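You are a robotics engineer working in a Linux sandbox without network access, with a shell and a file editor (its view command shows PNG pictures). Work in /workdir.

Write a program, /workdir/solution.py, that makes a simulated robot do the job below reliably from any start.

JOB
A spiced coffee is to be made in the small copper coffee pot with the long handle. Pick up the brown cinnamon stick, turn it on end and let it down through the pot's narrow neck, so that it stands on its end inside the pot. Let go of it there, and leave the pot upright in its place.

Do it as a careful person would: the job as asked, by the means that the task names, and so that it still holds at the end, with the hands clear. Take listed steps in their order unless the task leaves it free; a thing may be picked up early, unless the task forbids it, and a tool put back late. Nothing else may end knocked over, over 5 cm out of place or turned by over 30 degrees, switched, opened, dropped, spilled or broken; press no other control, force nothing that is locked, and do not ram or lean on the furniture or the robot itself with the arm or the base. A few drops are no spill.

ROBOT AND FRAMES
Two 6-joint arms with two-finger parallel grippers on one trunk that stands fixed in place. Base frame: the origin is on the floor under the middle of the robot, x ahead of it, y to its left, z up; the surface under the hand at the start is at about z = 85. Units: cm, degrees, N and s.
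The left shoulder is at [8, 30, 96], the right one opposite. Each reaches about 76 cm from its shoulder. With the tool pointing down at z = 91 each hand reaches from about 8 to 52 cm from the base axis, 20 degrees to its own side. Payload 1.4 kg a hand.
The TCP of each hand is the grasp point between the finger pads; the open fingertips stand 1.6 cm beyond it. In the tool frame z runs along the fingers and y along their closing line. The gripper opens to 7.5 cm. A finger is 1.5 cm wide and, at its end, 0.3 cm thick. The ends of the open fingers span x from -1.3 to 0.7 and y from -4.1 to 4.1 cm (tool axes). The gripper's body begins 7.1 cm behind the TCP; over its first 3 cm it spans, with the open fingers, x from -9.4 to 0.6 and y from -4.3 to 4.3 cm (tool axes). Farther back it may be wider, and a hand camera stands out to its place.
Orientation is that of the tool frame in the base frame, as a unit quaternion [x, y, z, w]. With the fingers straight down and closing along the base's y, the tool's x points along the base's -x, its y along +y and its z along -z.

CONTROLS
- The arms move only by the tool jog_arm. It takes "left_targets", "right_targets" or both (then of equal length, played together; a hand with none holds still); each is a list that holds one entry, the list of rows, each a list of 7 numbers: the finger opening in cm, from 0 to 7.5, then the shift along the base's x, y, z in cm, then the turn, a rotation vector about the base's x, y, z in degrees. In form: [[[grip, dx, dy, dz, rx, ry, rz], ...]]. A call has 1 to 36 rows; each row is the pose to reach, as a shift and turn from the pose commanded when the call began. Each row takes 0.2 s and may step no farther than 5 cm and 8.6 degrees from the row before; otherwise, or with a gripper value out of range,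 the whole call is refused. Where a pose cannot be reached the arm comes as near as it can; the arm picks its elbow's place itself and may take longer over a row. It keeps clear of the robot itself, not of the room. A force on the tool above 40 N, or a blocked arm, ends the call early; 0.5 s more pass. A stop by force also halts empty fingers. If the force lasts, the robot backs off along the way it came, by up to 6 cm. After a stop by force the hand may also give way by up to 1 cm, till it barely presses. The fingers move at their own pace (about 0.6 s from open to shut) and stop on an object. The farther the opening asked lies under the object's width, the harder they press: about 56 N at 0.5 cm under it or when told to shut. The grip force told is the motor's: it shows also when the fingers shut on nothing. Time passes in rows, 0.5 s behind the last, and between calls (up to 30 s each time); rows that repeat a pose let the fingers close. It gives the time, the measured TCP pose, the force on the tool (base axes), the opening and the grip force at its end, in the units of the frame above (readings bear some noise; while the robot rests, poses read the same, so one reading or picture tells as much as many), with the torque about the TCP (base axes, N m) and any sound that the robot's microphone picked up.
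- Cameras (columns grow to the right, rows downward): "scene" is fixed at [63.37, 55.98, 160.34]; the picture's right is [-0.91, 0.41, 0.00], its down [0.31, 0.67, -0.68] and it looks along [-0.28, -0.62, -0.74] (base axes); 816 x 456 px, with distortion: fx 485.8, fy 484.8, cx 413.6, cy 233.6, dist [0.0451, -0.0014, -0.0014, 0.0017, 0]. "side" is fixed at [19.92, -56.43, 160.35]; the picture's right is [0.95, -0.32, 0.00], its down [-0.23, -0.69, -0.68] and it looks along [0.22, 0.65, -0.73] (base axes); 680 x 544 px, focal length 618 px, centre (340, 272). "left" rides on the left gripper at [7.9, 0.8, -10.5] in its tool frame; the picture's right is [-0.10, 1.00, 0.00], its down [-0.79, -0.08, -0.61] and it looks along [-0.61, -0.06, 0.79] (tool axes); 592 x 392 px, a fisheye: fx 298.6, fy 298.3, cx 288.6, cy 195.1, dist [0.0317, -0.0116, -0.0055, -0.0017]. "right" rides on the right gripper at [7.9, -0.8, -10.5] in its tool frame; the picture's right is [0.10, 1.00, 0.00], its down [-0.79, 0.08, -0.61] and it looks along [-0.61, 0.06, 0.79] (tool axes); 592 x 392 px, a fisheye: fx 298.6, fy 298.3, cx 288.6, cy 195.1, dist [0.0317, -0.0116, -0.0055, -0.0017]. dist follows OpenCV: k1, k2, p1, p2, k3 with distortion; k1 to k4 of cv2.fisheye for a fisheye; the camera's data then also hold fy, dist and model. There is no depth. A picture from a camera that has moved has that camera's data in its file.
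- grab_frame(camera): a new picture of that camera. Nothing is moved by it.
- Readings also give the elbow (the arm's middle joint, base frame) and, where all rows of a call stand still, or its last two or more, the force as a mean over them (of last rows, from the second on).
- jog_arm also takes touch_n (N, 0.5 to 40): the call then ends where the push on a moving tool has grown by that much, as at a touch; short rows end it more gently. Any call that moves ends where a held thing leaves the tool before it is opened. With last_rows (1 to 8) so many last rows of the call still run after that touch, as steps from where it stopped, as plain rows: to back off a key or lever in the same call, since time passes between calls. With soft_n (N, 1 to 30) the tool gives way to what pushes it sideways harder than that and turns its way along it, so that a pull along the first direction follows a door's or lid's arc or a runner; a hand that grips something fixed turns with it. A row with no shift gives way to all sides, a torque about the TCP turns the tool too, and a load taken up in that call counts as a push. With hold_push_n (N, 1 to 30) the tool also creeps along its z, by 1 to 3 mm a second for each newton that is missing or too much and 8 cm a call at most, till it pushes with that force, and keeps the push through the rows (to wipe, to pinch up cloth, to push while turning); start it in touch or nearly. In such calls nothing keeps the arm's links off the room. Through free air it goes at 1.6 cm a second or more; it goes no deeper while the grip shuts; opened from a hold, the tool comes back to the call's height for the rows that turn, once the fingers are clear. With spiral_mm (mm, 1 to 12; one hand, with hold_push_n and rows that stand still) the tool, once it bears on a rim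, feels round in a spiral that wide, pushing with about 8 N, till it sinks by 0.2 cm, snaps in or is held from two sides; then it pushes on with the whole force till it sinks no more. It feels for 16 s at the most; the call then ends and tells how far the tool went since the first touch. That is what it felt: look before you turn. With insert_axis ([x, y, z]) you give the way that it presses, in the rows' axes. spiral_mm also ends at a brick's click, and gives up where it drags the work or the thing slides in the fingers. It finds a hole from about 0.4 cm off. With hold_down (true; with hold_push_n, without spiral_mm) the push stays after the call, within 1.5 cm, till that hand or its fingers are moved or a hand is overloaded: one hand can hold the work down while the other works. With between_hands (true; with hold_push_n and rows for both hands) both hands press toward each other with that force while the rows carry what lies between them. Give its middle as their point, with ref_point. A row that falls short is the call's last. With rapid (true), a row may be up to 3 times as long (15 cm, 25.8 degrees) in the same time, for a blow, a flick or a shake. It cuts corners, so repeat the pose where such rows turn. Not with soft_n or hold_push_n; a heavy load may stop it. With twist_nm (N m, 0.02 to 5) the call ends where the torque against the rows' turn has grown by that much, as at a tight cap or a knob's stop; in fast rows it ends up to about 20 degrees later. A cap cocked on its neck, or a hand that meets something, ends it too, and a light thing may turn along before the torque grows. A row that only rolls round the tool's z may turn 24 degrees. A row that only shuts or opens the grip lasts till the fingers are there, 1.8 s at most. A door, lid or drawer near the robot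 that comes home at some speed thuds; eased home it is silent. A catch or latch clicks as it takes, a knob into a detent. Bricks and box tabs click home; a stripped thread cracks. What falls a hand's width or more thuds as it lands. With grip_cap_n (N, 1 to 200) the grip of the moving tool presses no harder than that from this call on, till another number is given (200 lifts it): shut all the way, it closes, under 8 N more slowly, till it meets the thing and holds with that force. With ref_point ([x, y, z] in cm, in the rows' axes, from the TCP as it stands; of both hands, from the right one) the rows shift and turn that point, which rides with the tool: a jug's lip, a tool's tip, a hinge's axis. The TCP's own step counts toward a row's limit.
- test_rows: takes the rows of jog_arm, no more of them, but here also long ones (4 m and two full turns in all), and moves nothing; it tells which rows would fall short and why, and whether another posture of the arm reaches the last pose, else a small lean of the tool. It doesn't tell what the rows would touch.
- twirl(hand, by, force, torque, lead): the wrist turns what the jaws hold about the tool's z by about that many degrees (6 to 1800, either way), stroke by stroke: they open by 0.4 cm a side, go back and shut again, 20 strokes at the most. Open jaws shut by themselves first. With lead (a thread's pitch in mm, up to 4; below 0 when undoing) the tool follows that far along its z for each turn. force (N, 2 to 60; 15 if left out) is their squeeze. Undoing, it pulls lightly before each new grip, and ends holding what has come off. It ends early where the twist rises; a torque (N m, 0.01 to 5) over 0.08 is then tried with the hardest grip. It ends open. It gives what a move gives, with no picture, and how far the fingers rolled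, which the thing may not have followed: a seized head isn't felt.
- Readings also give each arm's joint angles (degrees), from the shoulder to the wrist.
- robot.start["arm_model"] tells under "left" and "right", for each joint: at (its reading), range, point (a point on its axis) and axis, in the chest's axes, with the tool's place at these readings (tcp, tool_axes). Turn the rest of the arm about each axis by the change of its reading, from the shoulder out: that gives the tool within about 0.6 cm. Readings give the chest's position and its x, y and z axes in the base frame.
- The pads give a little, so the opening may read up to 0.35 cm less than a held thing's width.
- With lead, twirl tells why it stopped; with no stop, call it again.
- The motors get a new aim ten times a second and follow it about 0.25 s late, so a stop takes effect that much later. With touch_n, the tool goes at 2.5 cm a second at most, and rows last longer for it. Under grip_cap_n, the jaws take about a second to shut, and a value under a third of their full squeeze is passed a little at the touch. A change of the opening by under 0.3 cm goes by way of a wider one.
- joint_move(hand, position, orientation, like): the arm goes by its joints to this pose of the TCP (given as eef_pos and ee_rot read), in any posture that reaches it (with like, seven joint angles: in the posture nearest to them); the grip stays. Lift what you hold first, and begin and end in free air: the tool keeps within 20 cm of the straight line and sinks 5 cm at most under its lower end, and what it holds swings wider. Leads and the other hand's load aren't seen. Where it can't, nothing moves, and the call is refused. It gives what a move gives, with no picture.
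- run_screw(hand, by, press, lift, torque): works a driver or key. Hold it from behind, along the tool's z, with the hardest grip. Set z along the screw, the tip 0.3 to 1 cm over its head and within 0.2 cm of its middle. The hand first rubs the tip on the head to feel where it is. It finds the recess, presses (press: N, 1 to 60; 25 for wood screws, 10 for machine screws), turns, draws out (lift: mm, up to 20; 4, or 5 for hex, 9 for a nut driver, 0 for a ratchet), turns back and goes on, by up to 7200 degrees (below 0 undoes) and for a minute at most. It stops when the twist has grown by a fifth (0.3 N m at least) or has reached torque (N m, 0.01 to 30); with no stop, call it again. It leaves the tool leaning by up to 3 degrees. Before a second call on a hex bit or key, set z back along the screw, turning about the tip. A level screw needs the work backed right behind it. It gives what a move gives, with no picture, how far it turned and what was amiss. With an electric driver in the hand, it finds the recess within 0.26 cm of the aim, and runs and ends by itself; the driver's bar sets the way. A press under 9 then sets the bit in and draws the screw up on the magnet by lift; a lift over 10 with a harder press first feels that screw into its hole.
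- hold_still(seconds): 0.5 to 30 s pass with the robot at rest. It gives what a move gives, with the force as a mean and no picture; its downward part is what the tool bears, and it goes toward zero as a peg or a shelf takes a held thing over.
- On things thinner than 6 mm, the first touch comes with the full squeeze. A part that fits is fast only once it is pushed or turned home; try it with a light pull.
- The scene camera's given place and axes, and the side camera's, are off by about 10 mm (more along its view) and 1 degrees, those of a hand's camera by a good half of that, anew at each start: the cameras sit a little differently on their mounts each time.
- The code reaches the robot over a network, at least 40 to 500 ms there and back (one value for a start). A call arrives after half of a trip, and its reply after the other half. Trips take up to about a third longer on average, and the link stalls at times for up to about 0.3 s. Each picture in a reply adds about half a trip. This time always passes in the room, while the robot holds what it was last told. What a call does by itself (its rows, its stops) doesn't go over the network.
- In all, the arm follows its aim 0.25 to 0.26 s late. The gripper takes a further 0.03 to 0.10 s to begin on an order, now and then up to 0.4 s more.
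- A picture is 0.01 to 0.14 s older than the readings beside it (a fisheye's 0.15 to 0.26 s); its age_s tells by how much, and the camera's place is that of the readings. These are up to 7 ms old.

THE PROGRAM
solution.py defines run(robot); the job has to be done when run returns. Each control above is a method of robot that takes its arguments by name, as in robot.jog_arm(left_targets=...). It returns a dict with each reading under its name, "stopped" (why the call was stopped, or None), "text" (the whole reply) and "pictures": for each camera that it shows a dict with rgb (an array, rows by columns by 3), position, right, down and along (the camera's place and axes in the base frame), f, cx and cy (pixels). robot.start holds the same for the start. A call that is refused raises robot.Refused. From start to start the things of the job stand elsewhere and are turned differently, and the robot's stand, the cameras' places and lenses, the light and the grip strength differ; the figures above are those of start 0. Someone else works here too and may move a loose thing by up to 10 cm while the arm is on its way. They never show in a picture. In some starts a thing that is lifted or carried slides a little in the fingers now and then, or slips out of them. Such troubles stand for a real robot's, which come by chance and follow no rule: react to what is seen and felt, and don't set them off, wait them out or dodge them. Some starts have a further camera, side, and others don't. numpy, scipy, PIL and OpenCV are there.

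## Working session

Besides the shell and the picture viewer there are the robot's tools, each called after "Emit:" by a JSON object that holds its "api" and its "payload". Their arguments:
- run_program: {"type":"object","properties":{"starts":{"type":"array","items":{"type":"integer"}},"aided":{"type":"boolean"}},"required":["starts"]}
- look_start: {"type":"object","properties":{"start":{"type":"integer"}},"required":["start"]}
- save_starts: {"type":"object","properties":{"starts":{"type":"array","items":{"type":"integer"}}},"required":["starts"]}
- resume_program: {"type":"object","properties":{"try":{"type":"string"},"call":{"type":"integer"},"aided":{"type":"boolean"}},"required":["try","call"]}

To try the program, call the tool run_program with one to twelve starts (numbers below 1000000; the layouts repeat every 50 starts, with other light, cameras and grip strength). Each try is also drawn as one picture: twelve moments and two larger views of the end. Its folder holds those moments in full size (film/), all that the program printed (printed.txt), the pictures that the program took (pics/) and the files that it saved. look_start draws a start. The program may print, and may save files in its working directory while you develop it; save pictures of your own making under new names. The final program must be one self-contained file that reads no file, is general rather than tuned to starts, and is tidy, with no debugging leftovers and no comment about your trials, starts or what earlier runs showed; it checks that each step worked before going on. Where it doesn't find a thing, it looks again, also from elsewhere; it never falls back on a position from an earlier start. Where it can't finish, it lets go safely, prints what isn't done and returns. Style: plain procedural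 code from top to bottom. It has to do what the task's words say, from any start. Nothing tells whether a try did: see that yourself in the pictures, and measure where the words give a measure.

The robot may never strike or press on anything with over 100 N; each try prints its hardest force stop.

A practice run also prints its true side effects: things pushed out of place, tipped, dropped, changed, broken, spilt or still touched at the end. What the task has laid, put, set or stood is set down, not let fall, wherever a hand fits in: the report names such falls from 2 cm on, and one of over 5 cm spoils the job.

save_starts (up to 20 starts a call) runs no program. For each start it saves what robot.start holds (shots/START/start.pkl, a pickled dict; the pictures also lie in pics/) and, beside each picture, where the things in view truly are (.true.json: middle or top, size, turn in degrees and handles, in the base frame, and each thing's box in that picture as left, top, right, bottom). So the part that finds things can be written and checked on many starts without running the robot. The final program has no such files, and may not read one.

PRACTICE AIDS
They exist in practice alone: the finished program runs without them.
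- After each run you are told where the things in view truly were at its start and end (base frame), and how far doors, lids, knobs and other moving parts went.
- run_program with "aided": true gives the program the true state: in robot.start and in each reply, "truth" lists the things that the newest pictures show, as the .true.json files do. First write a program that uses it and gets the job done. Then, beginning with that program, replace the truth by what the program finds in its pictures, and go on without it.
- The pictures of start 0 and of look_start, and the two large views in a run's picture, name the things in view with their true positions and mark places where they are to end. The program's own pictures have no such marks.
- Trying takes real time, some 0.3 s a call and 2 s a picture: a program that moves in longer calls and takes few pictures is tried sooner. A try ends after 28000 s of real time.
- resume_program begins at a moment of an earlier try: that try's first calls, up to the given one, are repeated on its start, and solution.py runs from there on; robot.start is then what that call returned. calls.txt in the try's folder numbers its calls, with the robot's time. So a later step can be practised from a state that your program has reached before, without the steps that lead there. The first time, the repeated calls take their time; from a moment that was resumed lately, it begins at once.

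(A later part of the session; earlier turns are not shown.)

View /workdir/pics/m0.png

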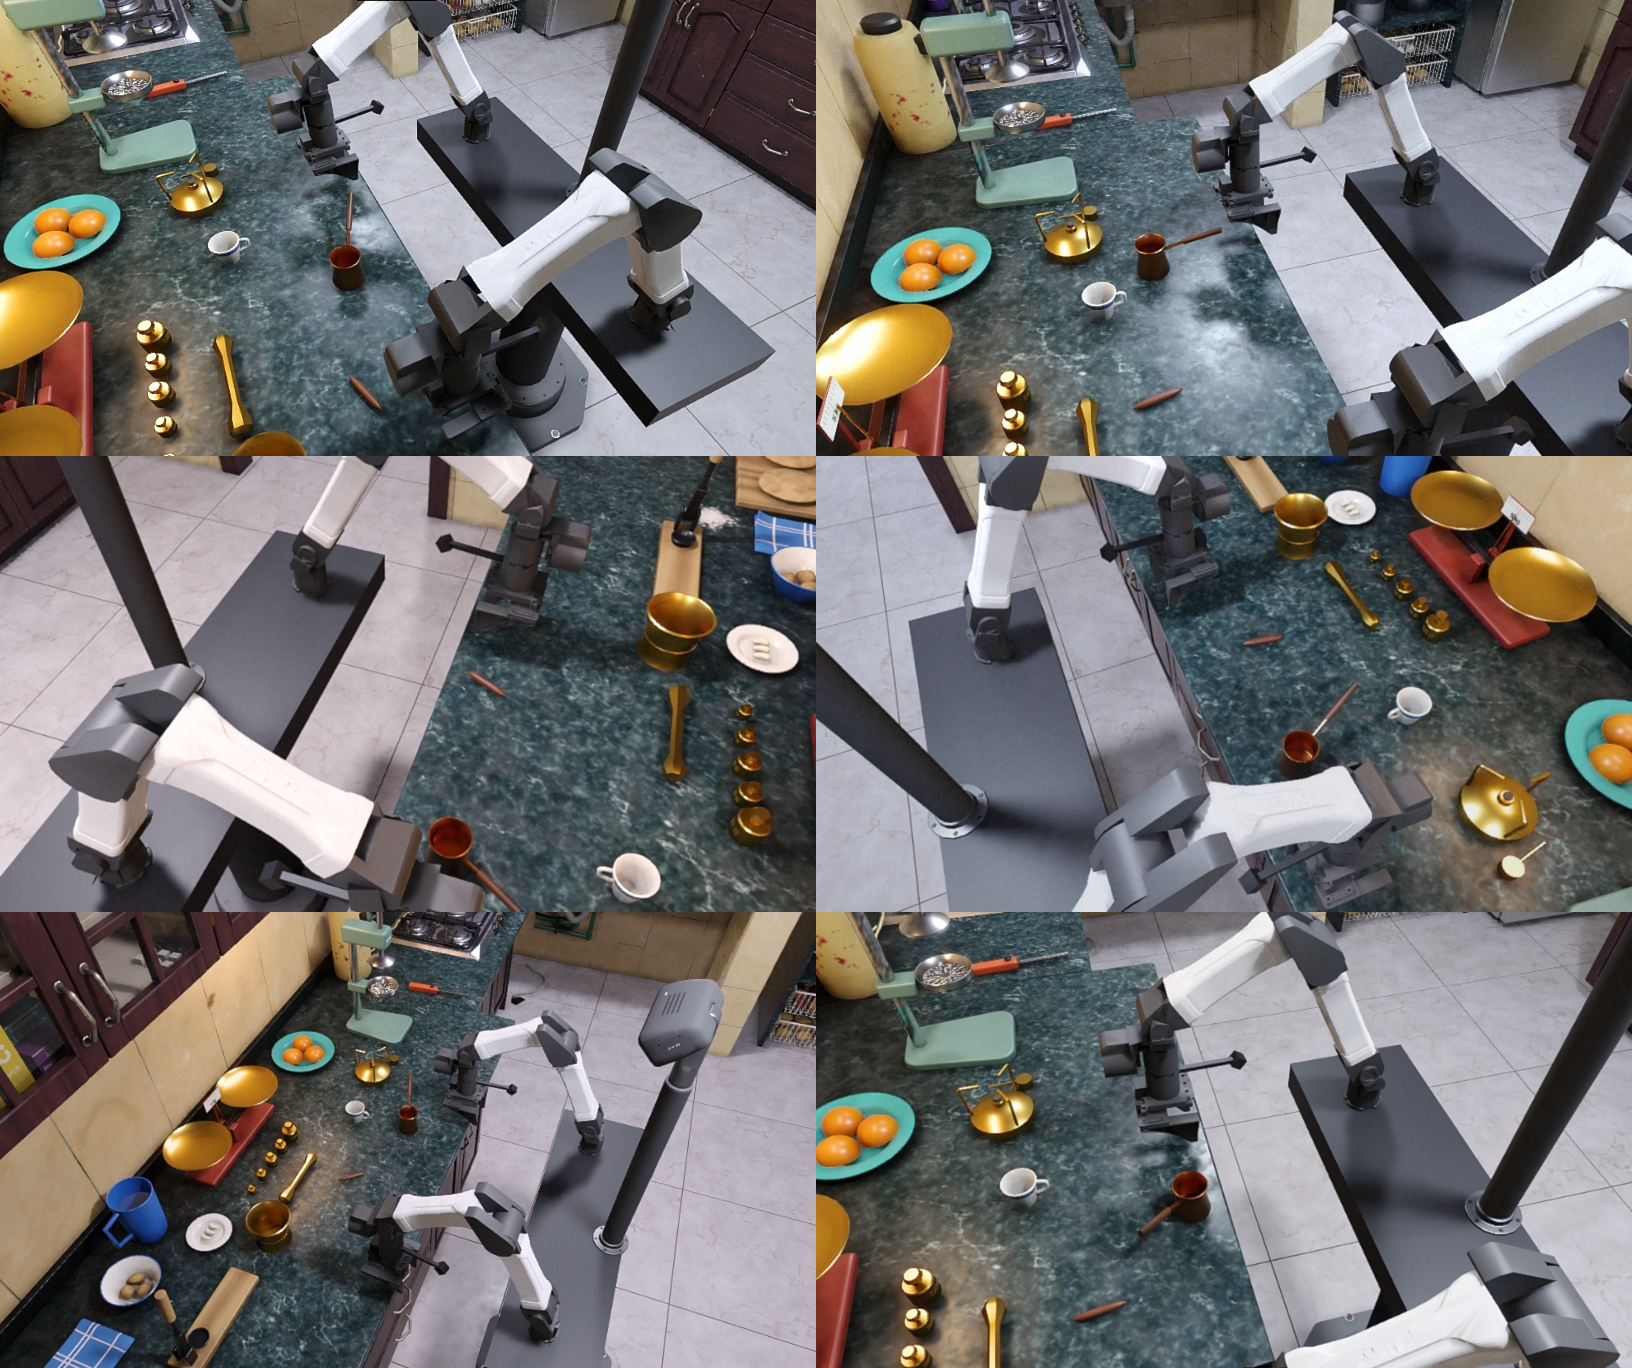

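View /workdir/pics/m1.png

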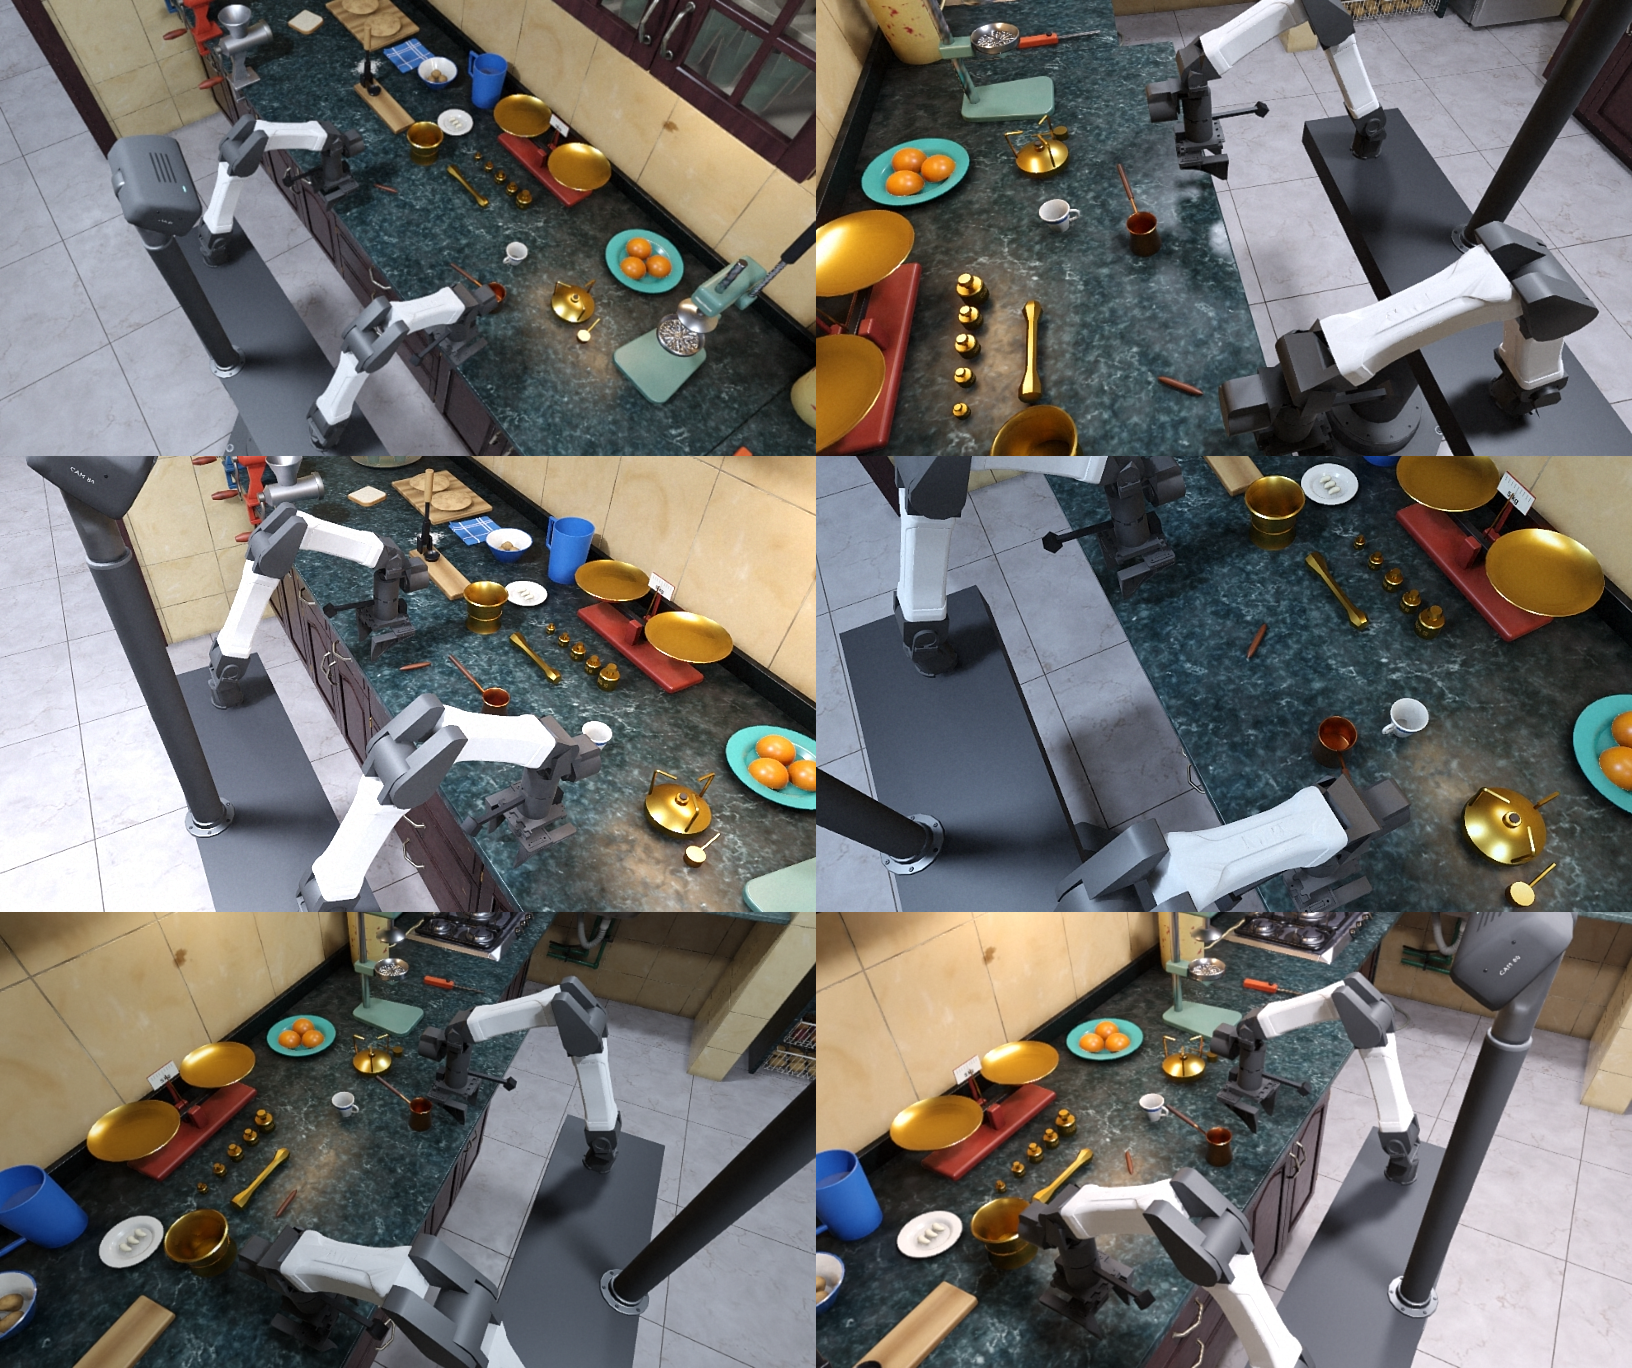

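View /workdir/pics/m2.png

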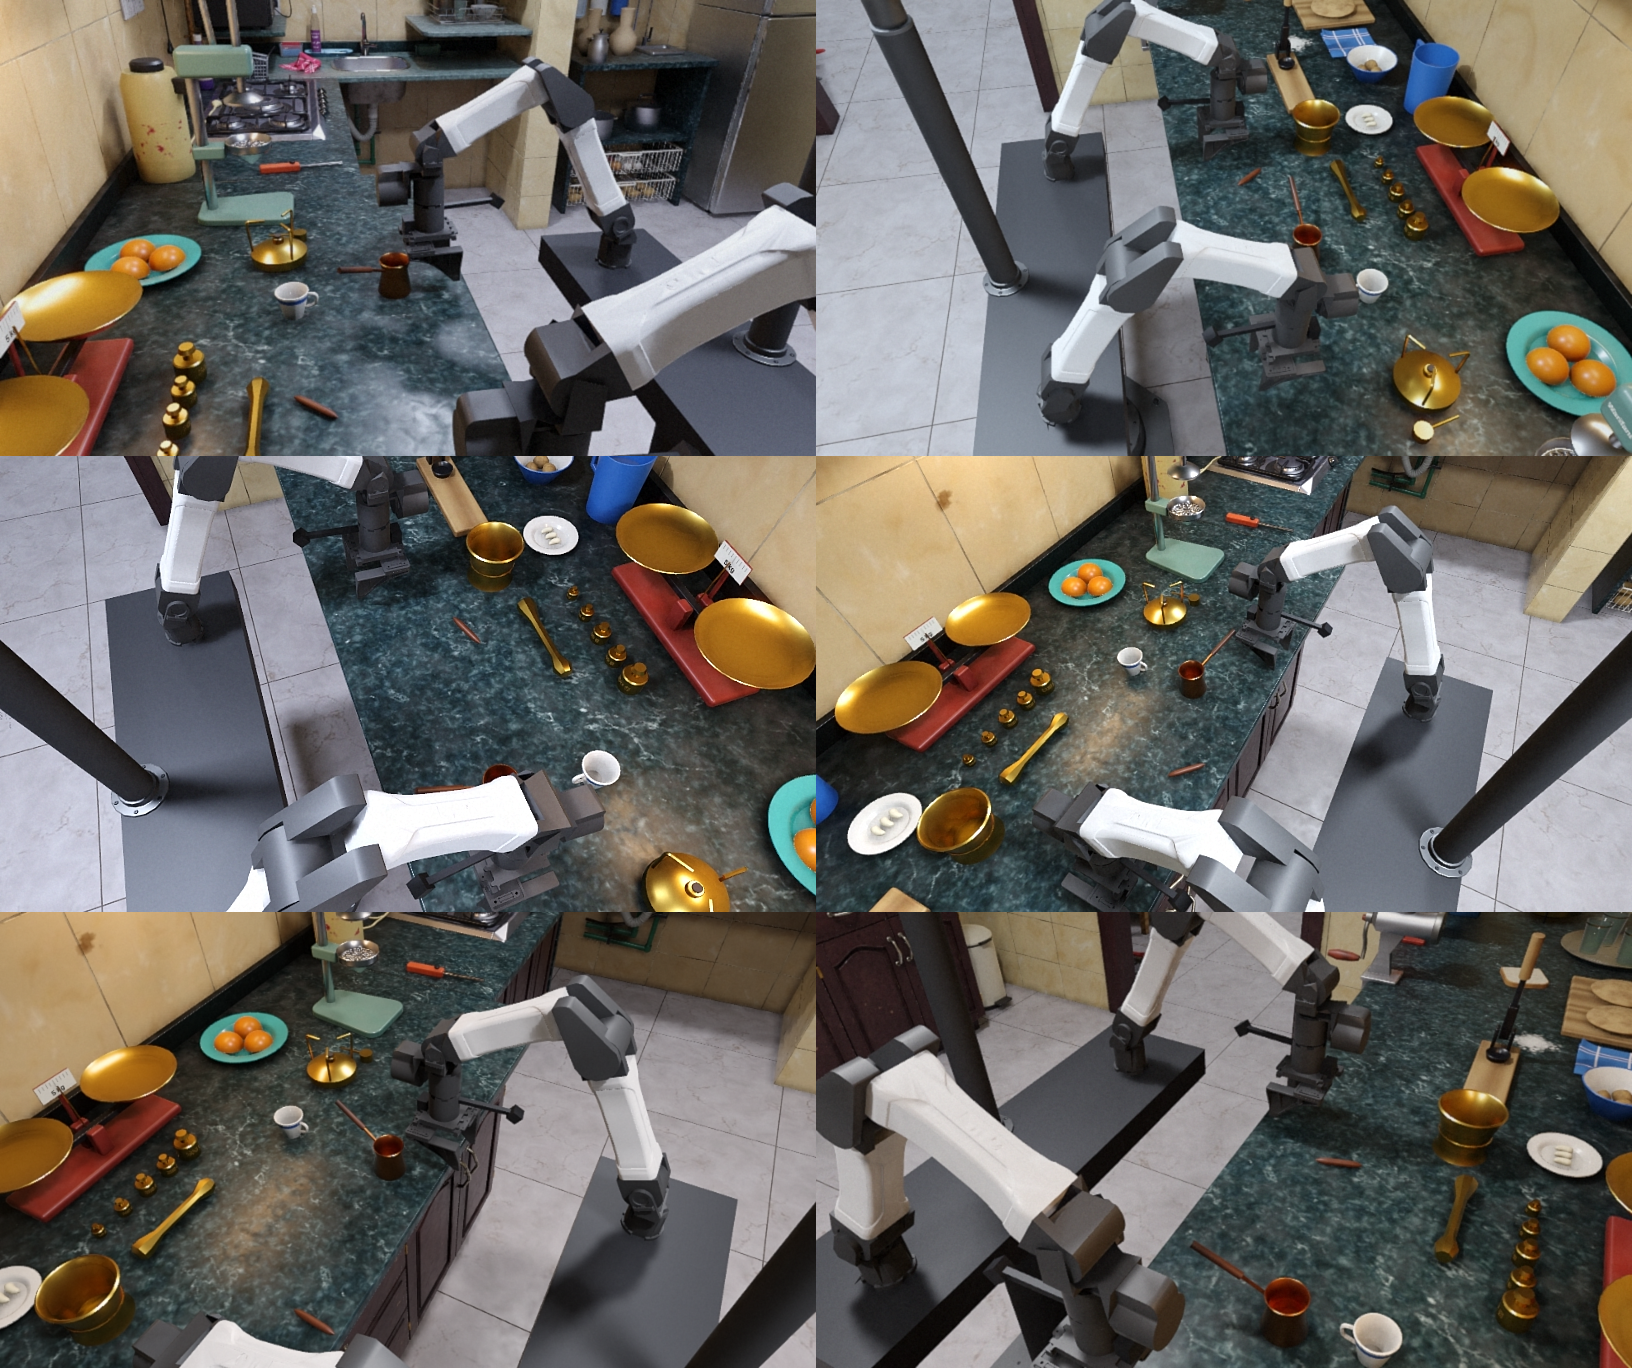

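```bash
cd /workdir; cat > crop.py <<'E'
import pickle,json,glob,os,numpy as np,cv2
out=[];out2=[]
for i in [0,1,2,3,5,7,12,17,29,24,25,21]:
    th={t['name']:t for t in json.load(open(f'shots/{i}/pics/000_scene.true.json'))['things']}
    im=cv2.imread(f'shots/{i}/pics/000_scene.png')
    im=cv2.copyMakeBorder(im,100,100,100,100,0)
    for n,o,r in (('copper coffee pot',out,65),('cinnamon stick',out2,32)):
        b=th[n]['box'];cx=(b[0]+b[2])//2+100;cy=(b[1]+b[3])//2+100
        o.append(cv2.resize(im[cy-r:cy+r,cx-r:cx+r],(400,400),interpolation=cv2.INTER_CUBIC))
cv2.imwrite('pics/pots.png',np.vstack([np.hstack(out[j*4:j*4+4]) for j in range(3)]))
cv2.imwrite('pics/sticks.png',np.vstack([np.hstack(out2[j*4:j*4+4]) for j in range(2)]))
for i in range(30):
    th={}
    for f in glob.glob(f'shots/{i}/pics/*.true.json'):
        for t in json.load(open(f))['things']: th[t['name']]=t
    print(i,[(n[:12],th[n]['centre'][:2],th[n].get('yaw')) for n in ['coffee cup','brass mortar','brass pestle','spirit burner'] if n in th])
    if i==18: print(th)
E
python3 crop.py
```

```text
0 [('coffee cup', [69.2, -17.0], -180.0), ('brass mortar', [72.0, 30.0], -180.0), ('brass pestle', [74.7, 11.0], -90.0), ('spirit burne', [73.2, -37.0], -90.0)]
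1 [('coffee cup', [74.2, -17.0], -180.0), ('brass mortar', [77.0, 30.0], -180.0), ('brass pestle', [79.7, 11.0], -90.0), ('spirit burne', [78.2, -37.0], -90.0)]
2 [('coffee cup', [69.2, -12.0], -180.0), ('brass mortar', [72.0, 35.0], -180.0), ('brass pestle', [74.7, 16.0], -90.0), ('spirit burne', [73.2, -32.0], -90.0)]
3 [('coffee cup', [69.2, -12.0], -180.0), ('brass mortar', [72.0, 35.0], -180.0), ('brass pestle', [74.7, 16.0], -90.0), ('spirit burne', [73.2, -32.0], -90.0)]
4 [('coffee cup', [74.2, -17.0], -180.0), ('brass mortar', [77.0, 30.0], -180.0), ('brass pestle', [79.7, 11.0], -90.0), ('spirit burne', [78.2, -37.0], -90.0)]
5 [('coffee cup', [69.2, -22.0], -180.0), ('brass mortar', [72.0, 25.0], -180.0), ('brass pestle', [74.7, 6.0], -90.0), ('spirit burne', [73.2, -42.0], -90.0)]
6 [('coffee cup', [74.2, -17.0], -180.0), ('brass mortar', [77.0, 30.0], -180.0), ('brass pestle', [79.7, 11.0], -90.0), ('spirit burne', [78.2, -37.0], -90.0)]
7 [('coffee cup', [74.2, -22.0], -180.0), ('brass mortar', [77.0, 25.0], -180.0), ('spirit burne', [78.2, -42.0], -90.0)]
8 [('coffee cup', [69.2, -17.0], -180.0), ('brass mortar', [72.0, 30.0], -180.0), ('brass pestle', [74.7, 11.0], -90.0), ('spirit burne', [73.2, -37.0], -90.0)]
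9 [('coffee cup', [69.2, -17.0], -180.0), ('brass mortar', [72.0, 30.0], -180.0), ('brass pestle', [74.7, 11.0], -90.0), ('spirit burne', [73.2, -37.0], -90.0)]
10 [('coffee cup', [69.2, -17.0], -180.0), ('brass mortar', [72.0, 30.0], -180.0), ('brass pestle', [74.7, 11.0], -90.0), ('spirit burne', [73.2, -37.0], -90.0)]
11 [('coffee cup', [64.2, -22.0], -180.0), ('brass mortar', [67.0, 25.0], -180.0), ('brass pestle', [69.7, 6.0], -90.0), ('spirit burne', [68.2, -42.0], -90.0)]
12 [('coffee cup', [69.2, -22.0], -180.0), ('brass mortar', [72.0, 25.0], -180.0), ('brass pestle', [74.7, 6.0], -90.0), ('spirit burne', [73.2, -42.0], -90.0)]
13 [('coffee cup', [64.2, -17.0], -180.0), ('brass mortar', [67.0, 30.0], -180.0), ('brass pestle', [69.7, 11.0], -90.0), ('spirit burne', [68.2, -37.0], -90.0)]
14 [('coffee cup', [64.2, -22.0], -180.0), ('brass mortar', [67.0, 25.0], -180.0), ('brass pestle', [69.7, 6.0], -90.0), ('spirit burne', [68.2, -42.0], -90.0)]
15 [('coffee cup', [69.2, -12.0], -180.0), ('brass mortar', [72.0, 35.0], -180.0), ('brass pestle', [74.7, 16.0], -90.0), ('spirit burne', [73.2, -32.0], -90.0)]
16 [('coffee cup', [74.2, -22.0], -180.0), ('brass mortar', [77.0, 25.0], -180.0), ('spirit burne', [78.2, -42.0], -90.0)]
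17 [('coffee cup', [69.2, -12.0], -180.0), ('brass mortar', [72.0, 35.0], -180.0), ('brass pestle', [74.7, 16.0], -90.0), ('spirit burne', [73.2, -32.0], -90.0)]
18 [('coffee cup', [64.2, -22.0], -180.0), ('brass mortar', [67.0, 25.0], -180.0), ('brass pestle', [69.7, 6.0], -90.0), ('spirit burne', [68.2, -42.0], -90.0)]
{'cinnamon stick': {'name': 'cinnamon stick', 'centre': [54.3, -7.6, 85.6], 'size': [8.0, 1.2, 1.2], 'yaw': 89.0, 'tilt': 0, 'foot_top_z': [85.0, 86.2], 'box': [9, 287, 42, 307]}, 'copper coffee pot': {'name': 'copper coffee pot', 'centre': [47.6, -32.4, 90.4], 'size': [16.6, 6.4, 10.7], 'yaw': -121.0, 'tilt': 0, 'foot_top_z': [85.0, 95.7], 'handles': [[45.2, -36.3, 93.7]], 'box': [-48, 255, -23, 306]}, 'brass mortar': {'name': 'brass mortar', 'centre': [67.0, 25.0, 89.6], 'size': [11.2, 10.7, 9.2], 'yaw': -180.0, 'tilt': 0, 'foot_top_z': [85.0, 94.2], 'box': [243, 341, 280, 350]}, 'cutlery chest top drawer': {'name': 'cutlery chest top drawer', 'centre': [57.5, 8.3, 72.0], 'handles': [[36.5, 8.3, 74.0]], 'moves': 'slides', 'axis': [-1.0, 0.0, 0.0], 'now': 0.0, 'shut_open': [0.0, 35.9]}, 'crockery cupboard left drawer': {'name': 'crockery cupboard left drawer', 'centre': [58.1, -39.7, 72.1], 'handles': [[36.5, -39.7, 73.7]], 'moves': 'slides', 'axis': [-1.0, 0.0, 0.0], 'now': 0.0, 'shut_open': [0.0, 35.9]}, 'coffee cup': {'name': 'coffee cup', 'centre': [64.2, -22.0, 87.5], 'size': [7.4, 5.8, 5.1], 'yaw': -180.0, 'tilt': 0, 'foot_top_z': [85.0, 90.1], 'box': [-5, 309, 40, 361]}, 'nut cracker': {'name': 'nut cracker', 'centre': [68.0, 50.0, 88.4], 'size': [26.0, 8.0, 6.8], 'yaw': -90.0, 'tilt': 0, 'foot_top_z': [85.0, 91.8], 'box': [441, 290, 578, 395]}, 'brass pestle': {'name': 'brass pestle', 'centre': [69.7, 6.0, 86.7], 'size': [18.0, 3.6, 3.6], 'yaw':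 -90.0, 'tilt': 22, 'foot_top_z': [84.3, 89.0], 'handles': [[69.7, 5.0, 86.7]], 'box': [97, 348, 152, 383]}, 'spirit burner': {'name': 'spirit burner', 'centre': [68.2, -42.0, 89.7], 'size': [11.2, 11.6, 9.5], 'yaw': -90.0, 'tilt': 0, 'foot_top_z': [85.0, 94.5], 'box': [-42, 294, 23, 380]}, 'wick snuffer': {'name': 'wick snuffer', 'centre': [66.5, -50.1, 86.2], 'size': [8.1, 3.1, 2.5], 'yaw': 10.0, 'tilt': 0, 'foot_top_z': [85.0, 87.5], 'handles': [[68.4, -49.7, 87.0]], 'box': [-40, 295, -25, 316]}, 'vegetable cupboard right drawer': {'name': 'vegetable cupboard right drawer', 'centre': [58.1, 56.3, 61.6], 'handles': [[36.5, 56.3, 63.2]], 'moves': 'slides', 'axis': [-1.0, 0.0, 0.0], 'now': 0.0, 'shut_open': [0.0, 35.9]}, 'cracker lever': {'name': 'cracker lever', 'centre': [68.0, 59.1, 101.8], 'handles': [[68.0, 58.5, 108.6]], 'moves': 'turns', 'axis': [1.0, 0.0, 0.0], 'pivot': [68.0, 60.5, 90.1], 'now': -80.0, 'shut_open': [-80.0, 0.0], 'box': [475, 306, 616, 491]}, 'cutlery chest second drawer': {'name': 'cutlery chest second drawer', 'centre': [57.4, 8.3, 56.2], 'handles': [[36.5, 8.3, 58.2]], 'moves': 'slides', 'axis': [-1.0, 0.0, 0.0], 'now': 0.0, 'shut_open': [0.0, 35.9]}, 'saucer': {'name': 'saucer', 'centre': [83.0, 30.0, 85.8], 'size': [11.6, 11.6, 1.7], 'yaw': -180.0, 'tilt': 0, 'foot_top_z': [85.0, 86.7]}, 'brass weight': {'name': 'brass weight', 'centre': [80.0, 14.0, 86.3], 'size': [2.1, 2.1, 2.7], 'yaw': -90.0, 'tilt': 0, 'foot_top_z': [85.0, 87.7]}, 'garlic clove': {'name': 'garlic clove', 'centre': [83.0, 29.9, 86.1], 'size': [2.8, 1.4, 1.2], 'yaw': 180.0, 'tilt': 3, 'foot_top_z': [85.4, 86.8]}}
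19 [('coffee cup', [74.2, -17.0], -180.0), ('brass mortar', [77.0, 30.0], -180.0), ('brass pestle', [79.7, 11.0], -90.0), ('spirit burne', [78.2, -37.0], -90.0)]
20 [('coffee cup', [69.2, -22.0], -180.0), ('brass mortar', [72.0, 25.0], -180.0), ('brass pestle', [74.7, 6.0], -90.0), ('spirit burne', [73.2, -42.0], -90.0)]
21 []
22 [('coffee cup', [74.2, -17.0], -180.0), ('brass mortar', [77.0, 30.0], -180.0), ('brass pestle', [79.7, 11.0], -90.0), ('spirit burne', [78.2, -37.0], -90.0)]
23 [('coffee cup', [69.2, -12.0], -180.0), ('brass mortar', [72.0, 35.0], -180.0), ('brass pestle', [74.7, 16.0], -90.0), ('spirit burne', [73.2, -32.0], -90.0)]
24 [('coffee cup', [64.2, -17.0], -180.0), ('brass mortar', [67.0, 30.0], -180.0), ('brass pestle', [69.7, 11.0], -90.0), ('spirit burne', [68.2, -37.0], -90.0)]
25 []
26 [('coffee cup', [64.2, -12.0], -180.0), ('brass mortar', [67.0, 35.0], -180.0), ('brass pestle', [69.7, 16.0], -90.0), ('spirit burne', [68.2, -32.0], -90.0)]
27 [('coffee cup', [69.2, -17.0], -180.0), ('brass mortar', [72.0, 30.0], -180.0), ('brass pestle', [74.7, 11.0], -90.0), ('spirit burne', [73.2, -37.0], -90.0)]
28 [('coffee cup', [64.2, -22.0], -180.0), ('brass mortar', [67.0, 25.0], -180.0), ('brass pestle', [69.7, 6.0], -90.0), ('spirit burne', [68.2, -42.0], -90.0)]
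29 [('coffee cup', [69.2, -12.0], -180.0), ('brass mortar', [72.0, 35.0], -180.0), ('brass pestle', [74.7, 16.0], -90.0), ('spirit burne', [73.2, -32.0], -90.0)]
```

View /workdir/pics/pots.png

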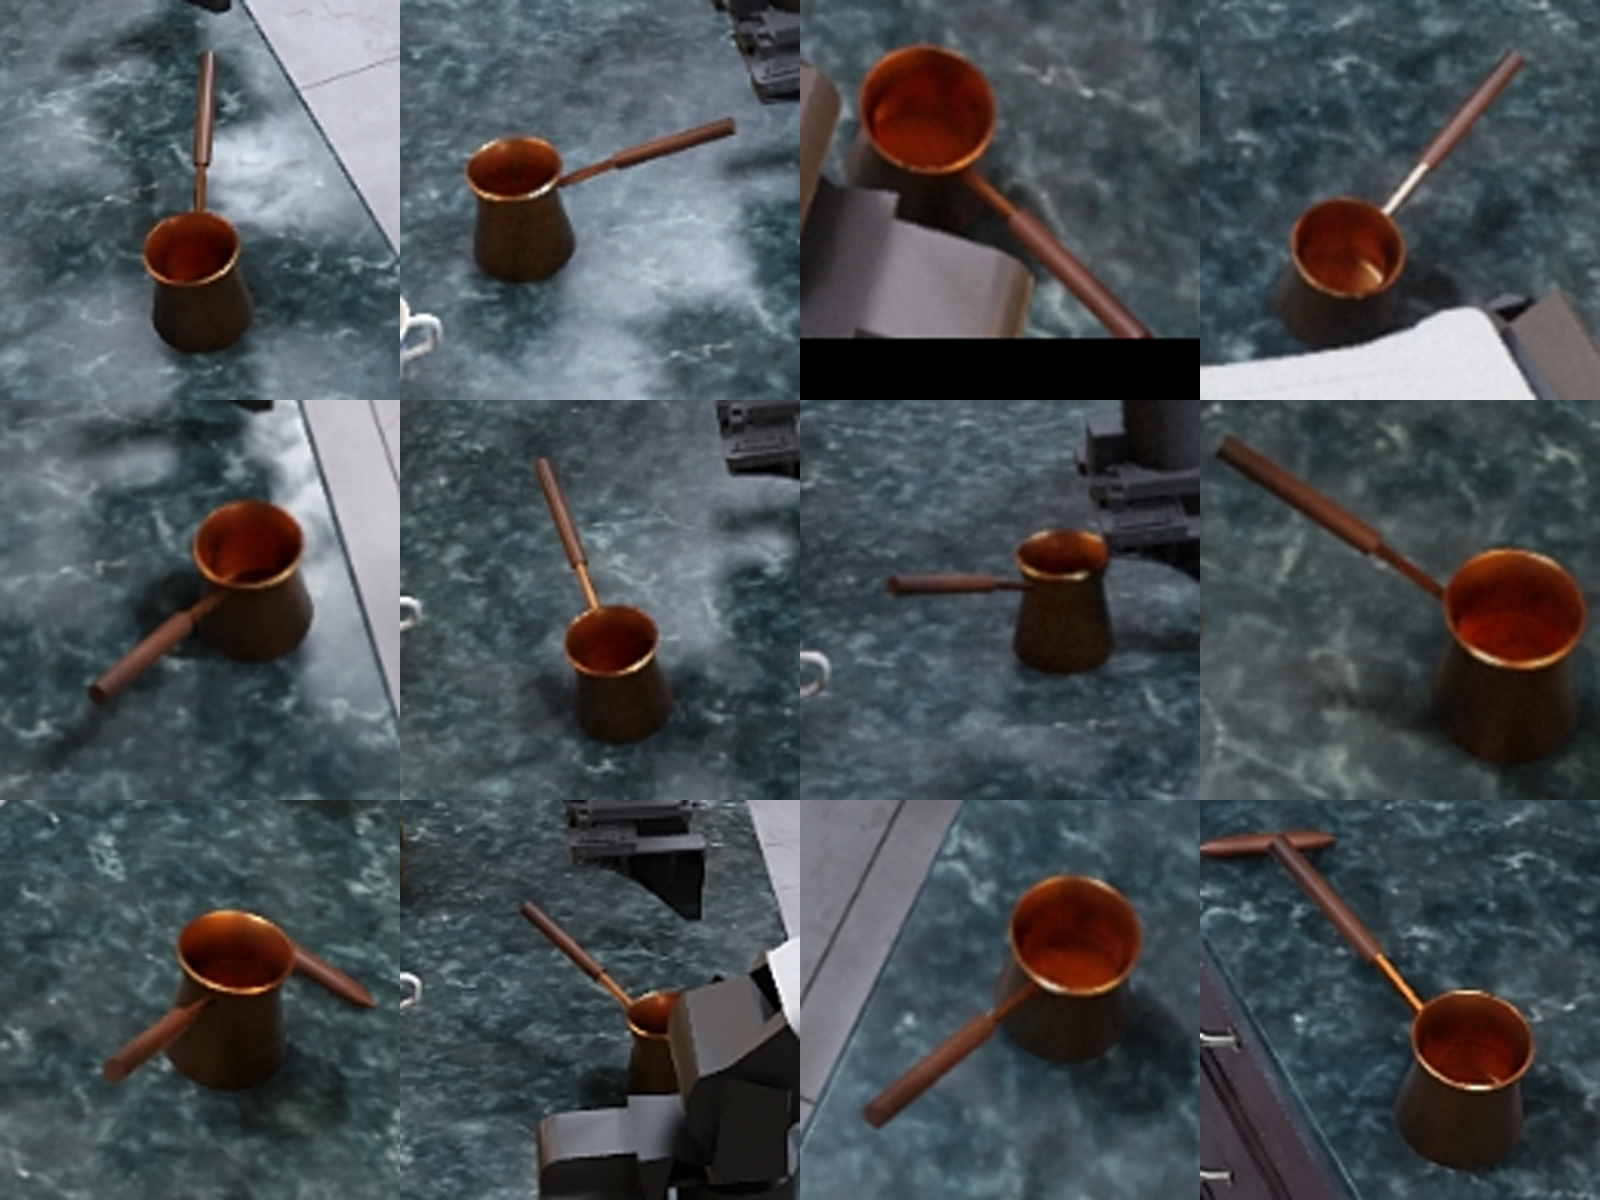

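View /workdir/pics/sticks.png

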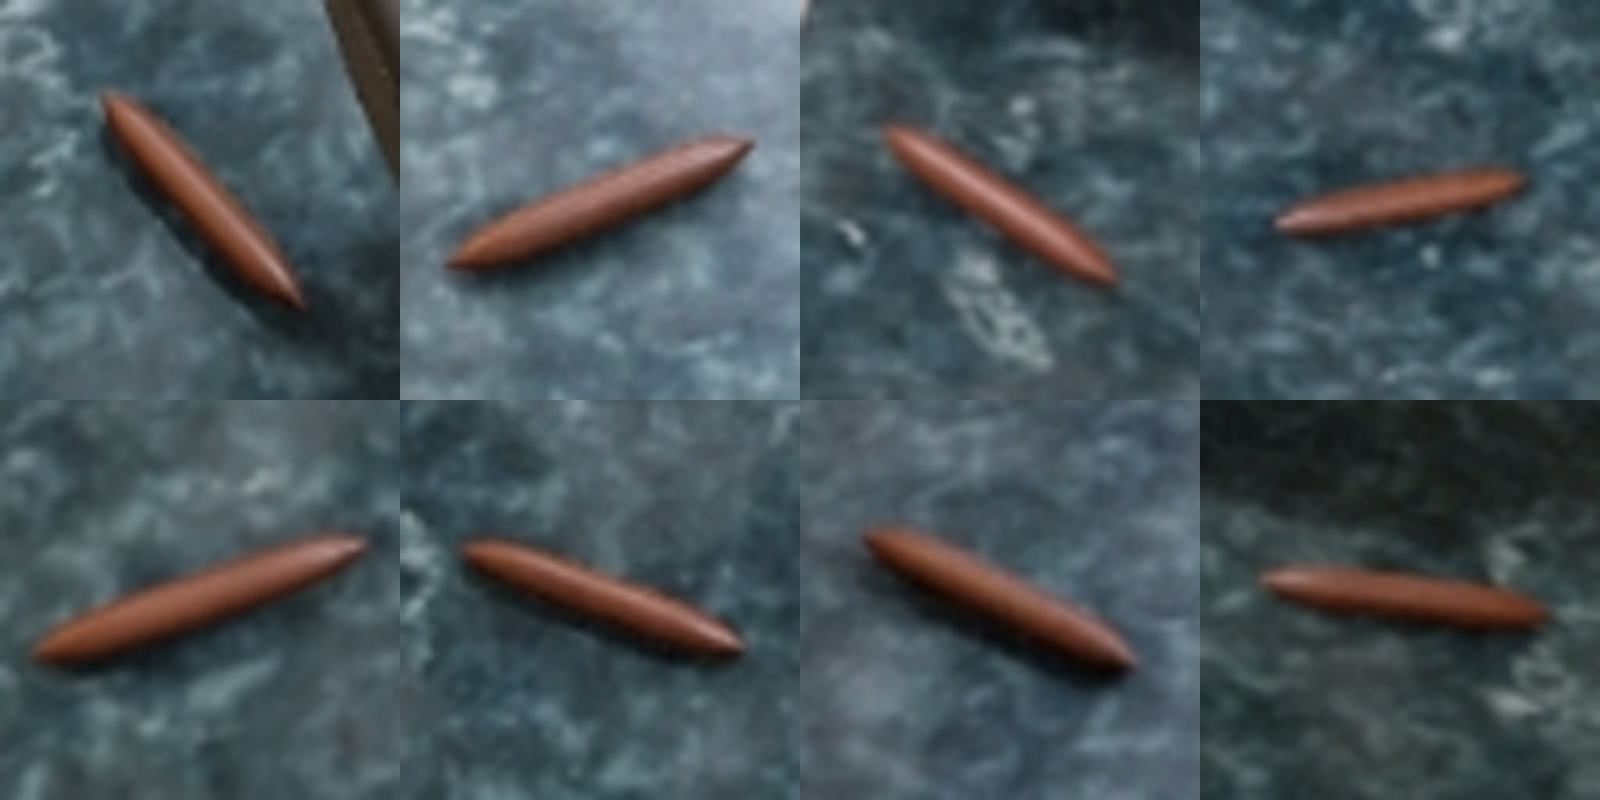

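```bash
mkdir -p /workdir/dev; cd /workdir; cat > dev/base.py <<'E'
import numpy as np, cv2
from scipy.spatial.transform import Rotation as Rot

JOINTS = [0, 1, 3, 4, 5, 6]

def unit(v):
    v = np.asarray(v, float)
    return v / np.linalg.norm(v, axis=-1, keepdims=True)

def turn(axis, degrees):
    return cv2.Rodrigues(unit(axis) * np.radians(degrees))[0]

def rotvec(R):
    return Rot.from_matrix(R).as_rotvec(degrees=True)

def read_arm(start, hand):
    m = start["arm_model"][hand]
    A = np.array(start["chest axes"], float).T
    o = np.array(start["chest position"], float)
    tool = Rot.from_matrix(A @ np.array(m["tool_axes"]).T).as_matrix()
    return dict(at=np.array(m["at"])[JOINTS], range=np.array(m["range"])[JOINTS],
                point=np.array(m["point"])[JOINTS] @ A.T + o, axis=unit(np.array(m["axis"])[JOINTS] @ A.T),
                tcp=A @ m["tcp"] + o, tool=tool)

def forward(arm, q):
    R, t = np.eye(3), np.zeros(3)
    points, axes = np.empty((6, 3)), np.empty((6, 3))
    for i, a in enumerate(np.radians(q - arm["at"])):
        points[i], axes[i] = R @ arm["point"][i] + t, R @ arm["axis"][i]
        R = R @ cv2.Rodrigues(arm["axis"][i] * a)[0]
        t = points[i] - R @ arm["point"][i]
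    return R @ arm["tcp"] + t, R @ arm["tool"], points, axes

def inverse(arm, p, R, q=None, margin=0):
    q = (arm["at"] if q is None else q).copy()
    for _ in range(60):
        p0, R0, points, axes = forward(arm, q)
        e = np.r_[p - p0, 20 * cv2.Rodrigues(R @ R0.T)[0].ravel()]
        if e @ e < 1e-3:
            return q
        J = np.vstack([np.cross(axes, p0 - points).T, 20 * axes.T])
        dq = np.degrees(np.linalg.solve(J.T @ J + 1.0 * np.eye(6), J.T @ e))
        q = np.clip(q + dq * min(1, 25 / np.abs(dq).max()), arm["range"][:, 0] + margin, arm["range"][:, 1] - margin)
    return None

def intr(pic):
    return np.array([[pic["f"], 0, pic["cx"]], [0, pic.get("fy", pic["f"]), pic["cy"]], [0, 0, 1.0]])

def cam_axes(pic):
    return np.array([pic["right"], pic["down"], pic["along"]], float).T

def project(pic, P):
    c = (np.asarray(P, float).reshape(-1, 3) - pic["position"]) @ cam_axes(pic)
    k = np.asarray(pic.get("dist", np.zeros(5)), float)
    if pic.get("model") == "fisheye":
        r = np.hypot(c[:, 0], c[:, 1]) + 1e-9
        t = np.arctan2(r, c[:, 2])
        u = c[:, :2] * (t * (1 + k[0]*t**2 + k[1]*t**4 + k[2]*t**6 + k[3]*t**8) / r)[:, None]
        return u * [pic["f"], pic["fy"]] + [pic["cx"], pic["cy"]]
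    return cv2.projectPoints(c, np.zeros(3), np.zeros(3), intr(pic), k)[0].reshape(-1, 2)

def rays(pic, px):
    px = np.asarray(px, float).reshape(-1, 1, 2)
    k = np.asarray(pic.get("dist", np.zeros(5)), float)
    u = (cv2.fisheye.undistortPoints if pic.get("model") == "fisheye" else cv2.undistortPoints)(px, intr(pic), k).reshape(-1, 2)
    return unit(np.c_[u, np.ones(len(u))] @ cam_axes(pic).T)
E
cat > dev/reach.py <<'E'
import sys; sys.path.insert(0,'dev')
from base import *
import pickle,time
s=pickle.load(open('shots/0/start.pkl','rb'))
arm=read_arm(s,'left')
D=np.diag([-1.,1,-1])
print(forward(arm,arm['at'])[:2], Rot.from_quat(s['left_ee_rot']).as_matrix())
def grasp_R(yaw,a,phi):
    # yaw: direction of tool +x on the table; a>0: tool z leans toward +x direction
    d=np.array([np.cos(np.radians(yaw)),np.sin(np.radians(yaw)),0]); z=np.array([0,0,-1.]); y=np.cross(z,d)
    return turn(d,phi)@turn(y,a)@np.c_[d,y,z]
def maxreach(R,z,tip):
    ok=[];q=None
    for r in np.arange(25,80,1.):
        qq=inverse(arm,np.array([6+r,30,z])-R@tip,R,q,3)
        if qq is not None: ok.append(r);q=qq
    return (int(min(ok)),int(max(ok))) if ok else None
t=time.time()
for phi in (0,20,35):
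  print('phi',phi)
  for a in (-40,-30,-15,0,15,30):
    print(a,[(y,maxreach(grasp_R(y,a,-phi),85.6,[0,0,1.])) for y in (180,150,120,105,90,75,60)])
print('place')
for a in (-60,-50):
    print(a,[(y,maxreach(grasp_R(y,a,0),93,[0,0,1.])) for y in (180,165,150,135,120,105,90)])
print(time.time()-t)
# overlay
out=[]
for i,h in ((12,'right'),(5,'right'),(2,'left'),(17,'left')):
    s=pickle.load(open(f'shots/{i}/start.pkl','rb'));pic=s['pictures']['scene']
    R=Rot.from_quat(s[h+'_ee_rot']).as_matrix();p=np.array(s[h+'_eef_pos'])
    P=[[0,0,0],[7.9,0,-10.5],[0,4,1.6],[0,-4,1.6],[-9.4,4.3,-7.1],[-9.4,-4.3,-7.1],[.6,4.3,-7.1],[.6,-4.3,-7.1]]
    P=np.r_[np.array(P)@R.T+p,read_arm(s,h)['point'][3:]]
    u=project(pic,P);c=project(pic,p+R@[-3,0,-12])[0].astype(int)
    im=cv2.copyMakeBorder(pic['rgb'][...,::-1],200,200,200,200,0)[c[1]+100:c[1]+300,c[0]+100:c[0]+300]
    im=cv2.resize((255*(im/255.)**.6).astype(np.uint8),None,fx=3.5,fy=3.5,interpolation=cv2.INTER_CUBIC)
    for x in (u-c+100.5)*3.5: cv2.circle(im,tuple(x.astype(int)),4,(0,0,255),-1)
    out.append(im)
cv2.imwrite('pics/hand.png',np.vstack([np.hstack(out[:2]),np.hstack(out[2:])]))
E
python3 dev/reach.py
```

```text
(array([39.79, 29.97, 88.55]), array([[-0.9999334 ,  0.01073256,  0.00424461],
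       [ 0.01076742,  0.99990777,  0.00827711],
       [-0.00415538,  0.00832226, -0.99995674]])) [[-0.999942    0.00998355  0.00403982]
 [ 0.01001555  0.999918    0.00797964]
 [-0.00395982  0.00801964 -0.99996   ]]
phi 0
-40 [(180, (25, 65)), (150, (25, 63)), (120, (25, 57)), (105, (25, 54)), (90, (25, 48)), (75, None), (60, None)]
-30 [(180, (25, 60)), (150, (25, 59)), (120, (25, 55)), (105, (25, 53)), (90, (25, 49)), (75, (38, 45)), (60, None)]
-15 [(180, (25, 53)), (150, (25, 53)), (120, (25, 52)), (105, (25, 51)), (90, (25, 50)), (75, (25, 49)), (60, None)]
0 [(180, (25, 46)), (150, (25, 47)), (120, (25, 48)), (105, (25, 49)), (90, (25, 50)), (75, (25, 51)), (60, (25, 46))]
15 [(180, (25, 37)), (150, (25, 39)), (120, (25, 43)), (105, (25, 47)), (90, (25, 50)), (75, (25, 53)), (60, (25, 56))]
30 [(180, (25, 28)), (150, (25, 30)), (120, (25, 37)), (105, (25, 43)), (90, (25, 49)), (75, (25, 54)), (60, (25, 59))]
phi 20
-40 [(180, (25, 65)), (150, (25, 67)), (120, (25, 65)), (105, (25, 62)), (90, (29, 58)), (75, None), (60, None)]
-30 [(180, (25, 60)), (150, (25, 63)), (120, (25, 63)), (105, (25, 62)), (90, (25, 59)), (75, None), (60, None)]
-15 [(180, (25, 53)), (150, (25, 57)), (120, (25, 60)), (105, (25, 60)), (90, (25, 60)), (75, (25, 59)), (60, None)]
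0 [(180, (25, 46)), (150, (25, 51)), (120, (25, 56)), (105, (25, 58)), (90, (25, 60)), (75, (25, 61)), (60, None)]
15 [(180, (25, 36)), (150, (25, 44)), (120, (25, 52)), (105, (25, 55)), (90, (25, 59)), (75, (25, 62)), (60, (25, 64))]
30 [(180, (25, 26)), (150, (25, 34)), (120, (25, 46)), (105, (25, 52)), (90, (25, 57)), (75, (25, 62)), (60, (25, 66))]
phi 35
-40 [(180, (25, 65)), (150, (25, 70)), (120, (25, 70)), (105, (25, 68)), (90, (32, 65)), (75, None), (60, None)]
-30 [(180, (25, 60)), (150, (25, 66)), (120, (25, 69)), (105, (25, 68)), (90, (25, 66)), (75, (61, 62)), (60, None)]
-15 [(180, (25, 52)), (150, (25, 60)), (120, (25, 66)), (105, (25, 67)), (90, (25, 67)), (75, (25, 66)), (60, None)]
0 [(180, (25, 44)), (150, (25, 54)), (120, (25, 61)), (105, (25, 64)), (90, (25, 66)), (75, (25, 67)), (60, None)]
15 [(180, (25, 34)), (150, (25, 46)), (120, (25, 56)), (105, (25, 61)), (90, (25, 65)), (75, (25, 68)), (60, (25, 69))]
30 [(180, None), (150, (25, 34)), (120, (25, 51)), (105, (25, 57)), (90, (25, 62)), (75, (25, 67)), (60, (25, 70))]
place
-60 [(180, (25, 71)), (165, (25, 70)), (150, (25, 68)), (135, (25, 65)), (120, (25, 59)), (105, (27, 51)), (90, None)]
-50 [(180, (25, 67)), (165, (25, 66)), (150, (25, 64)), (135, (25, 61)), (120, (25, 57)), (105, (25, 51)), (90, None)]
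39.64926552772522
```

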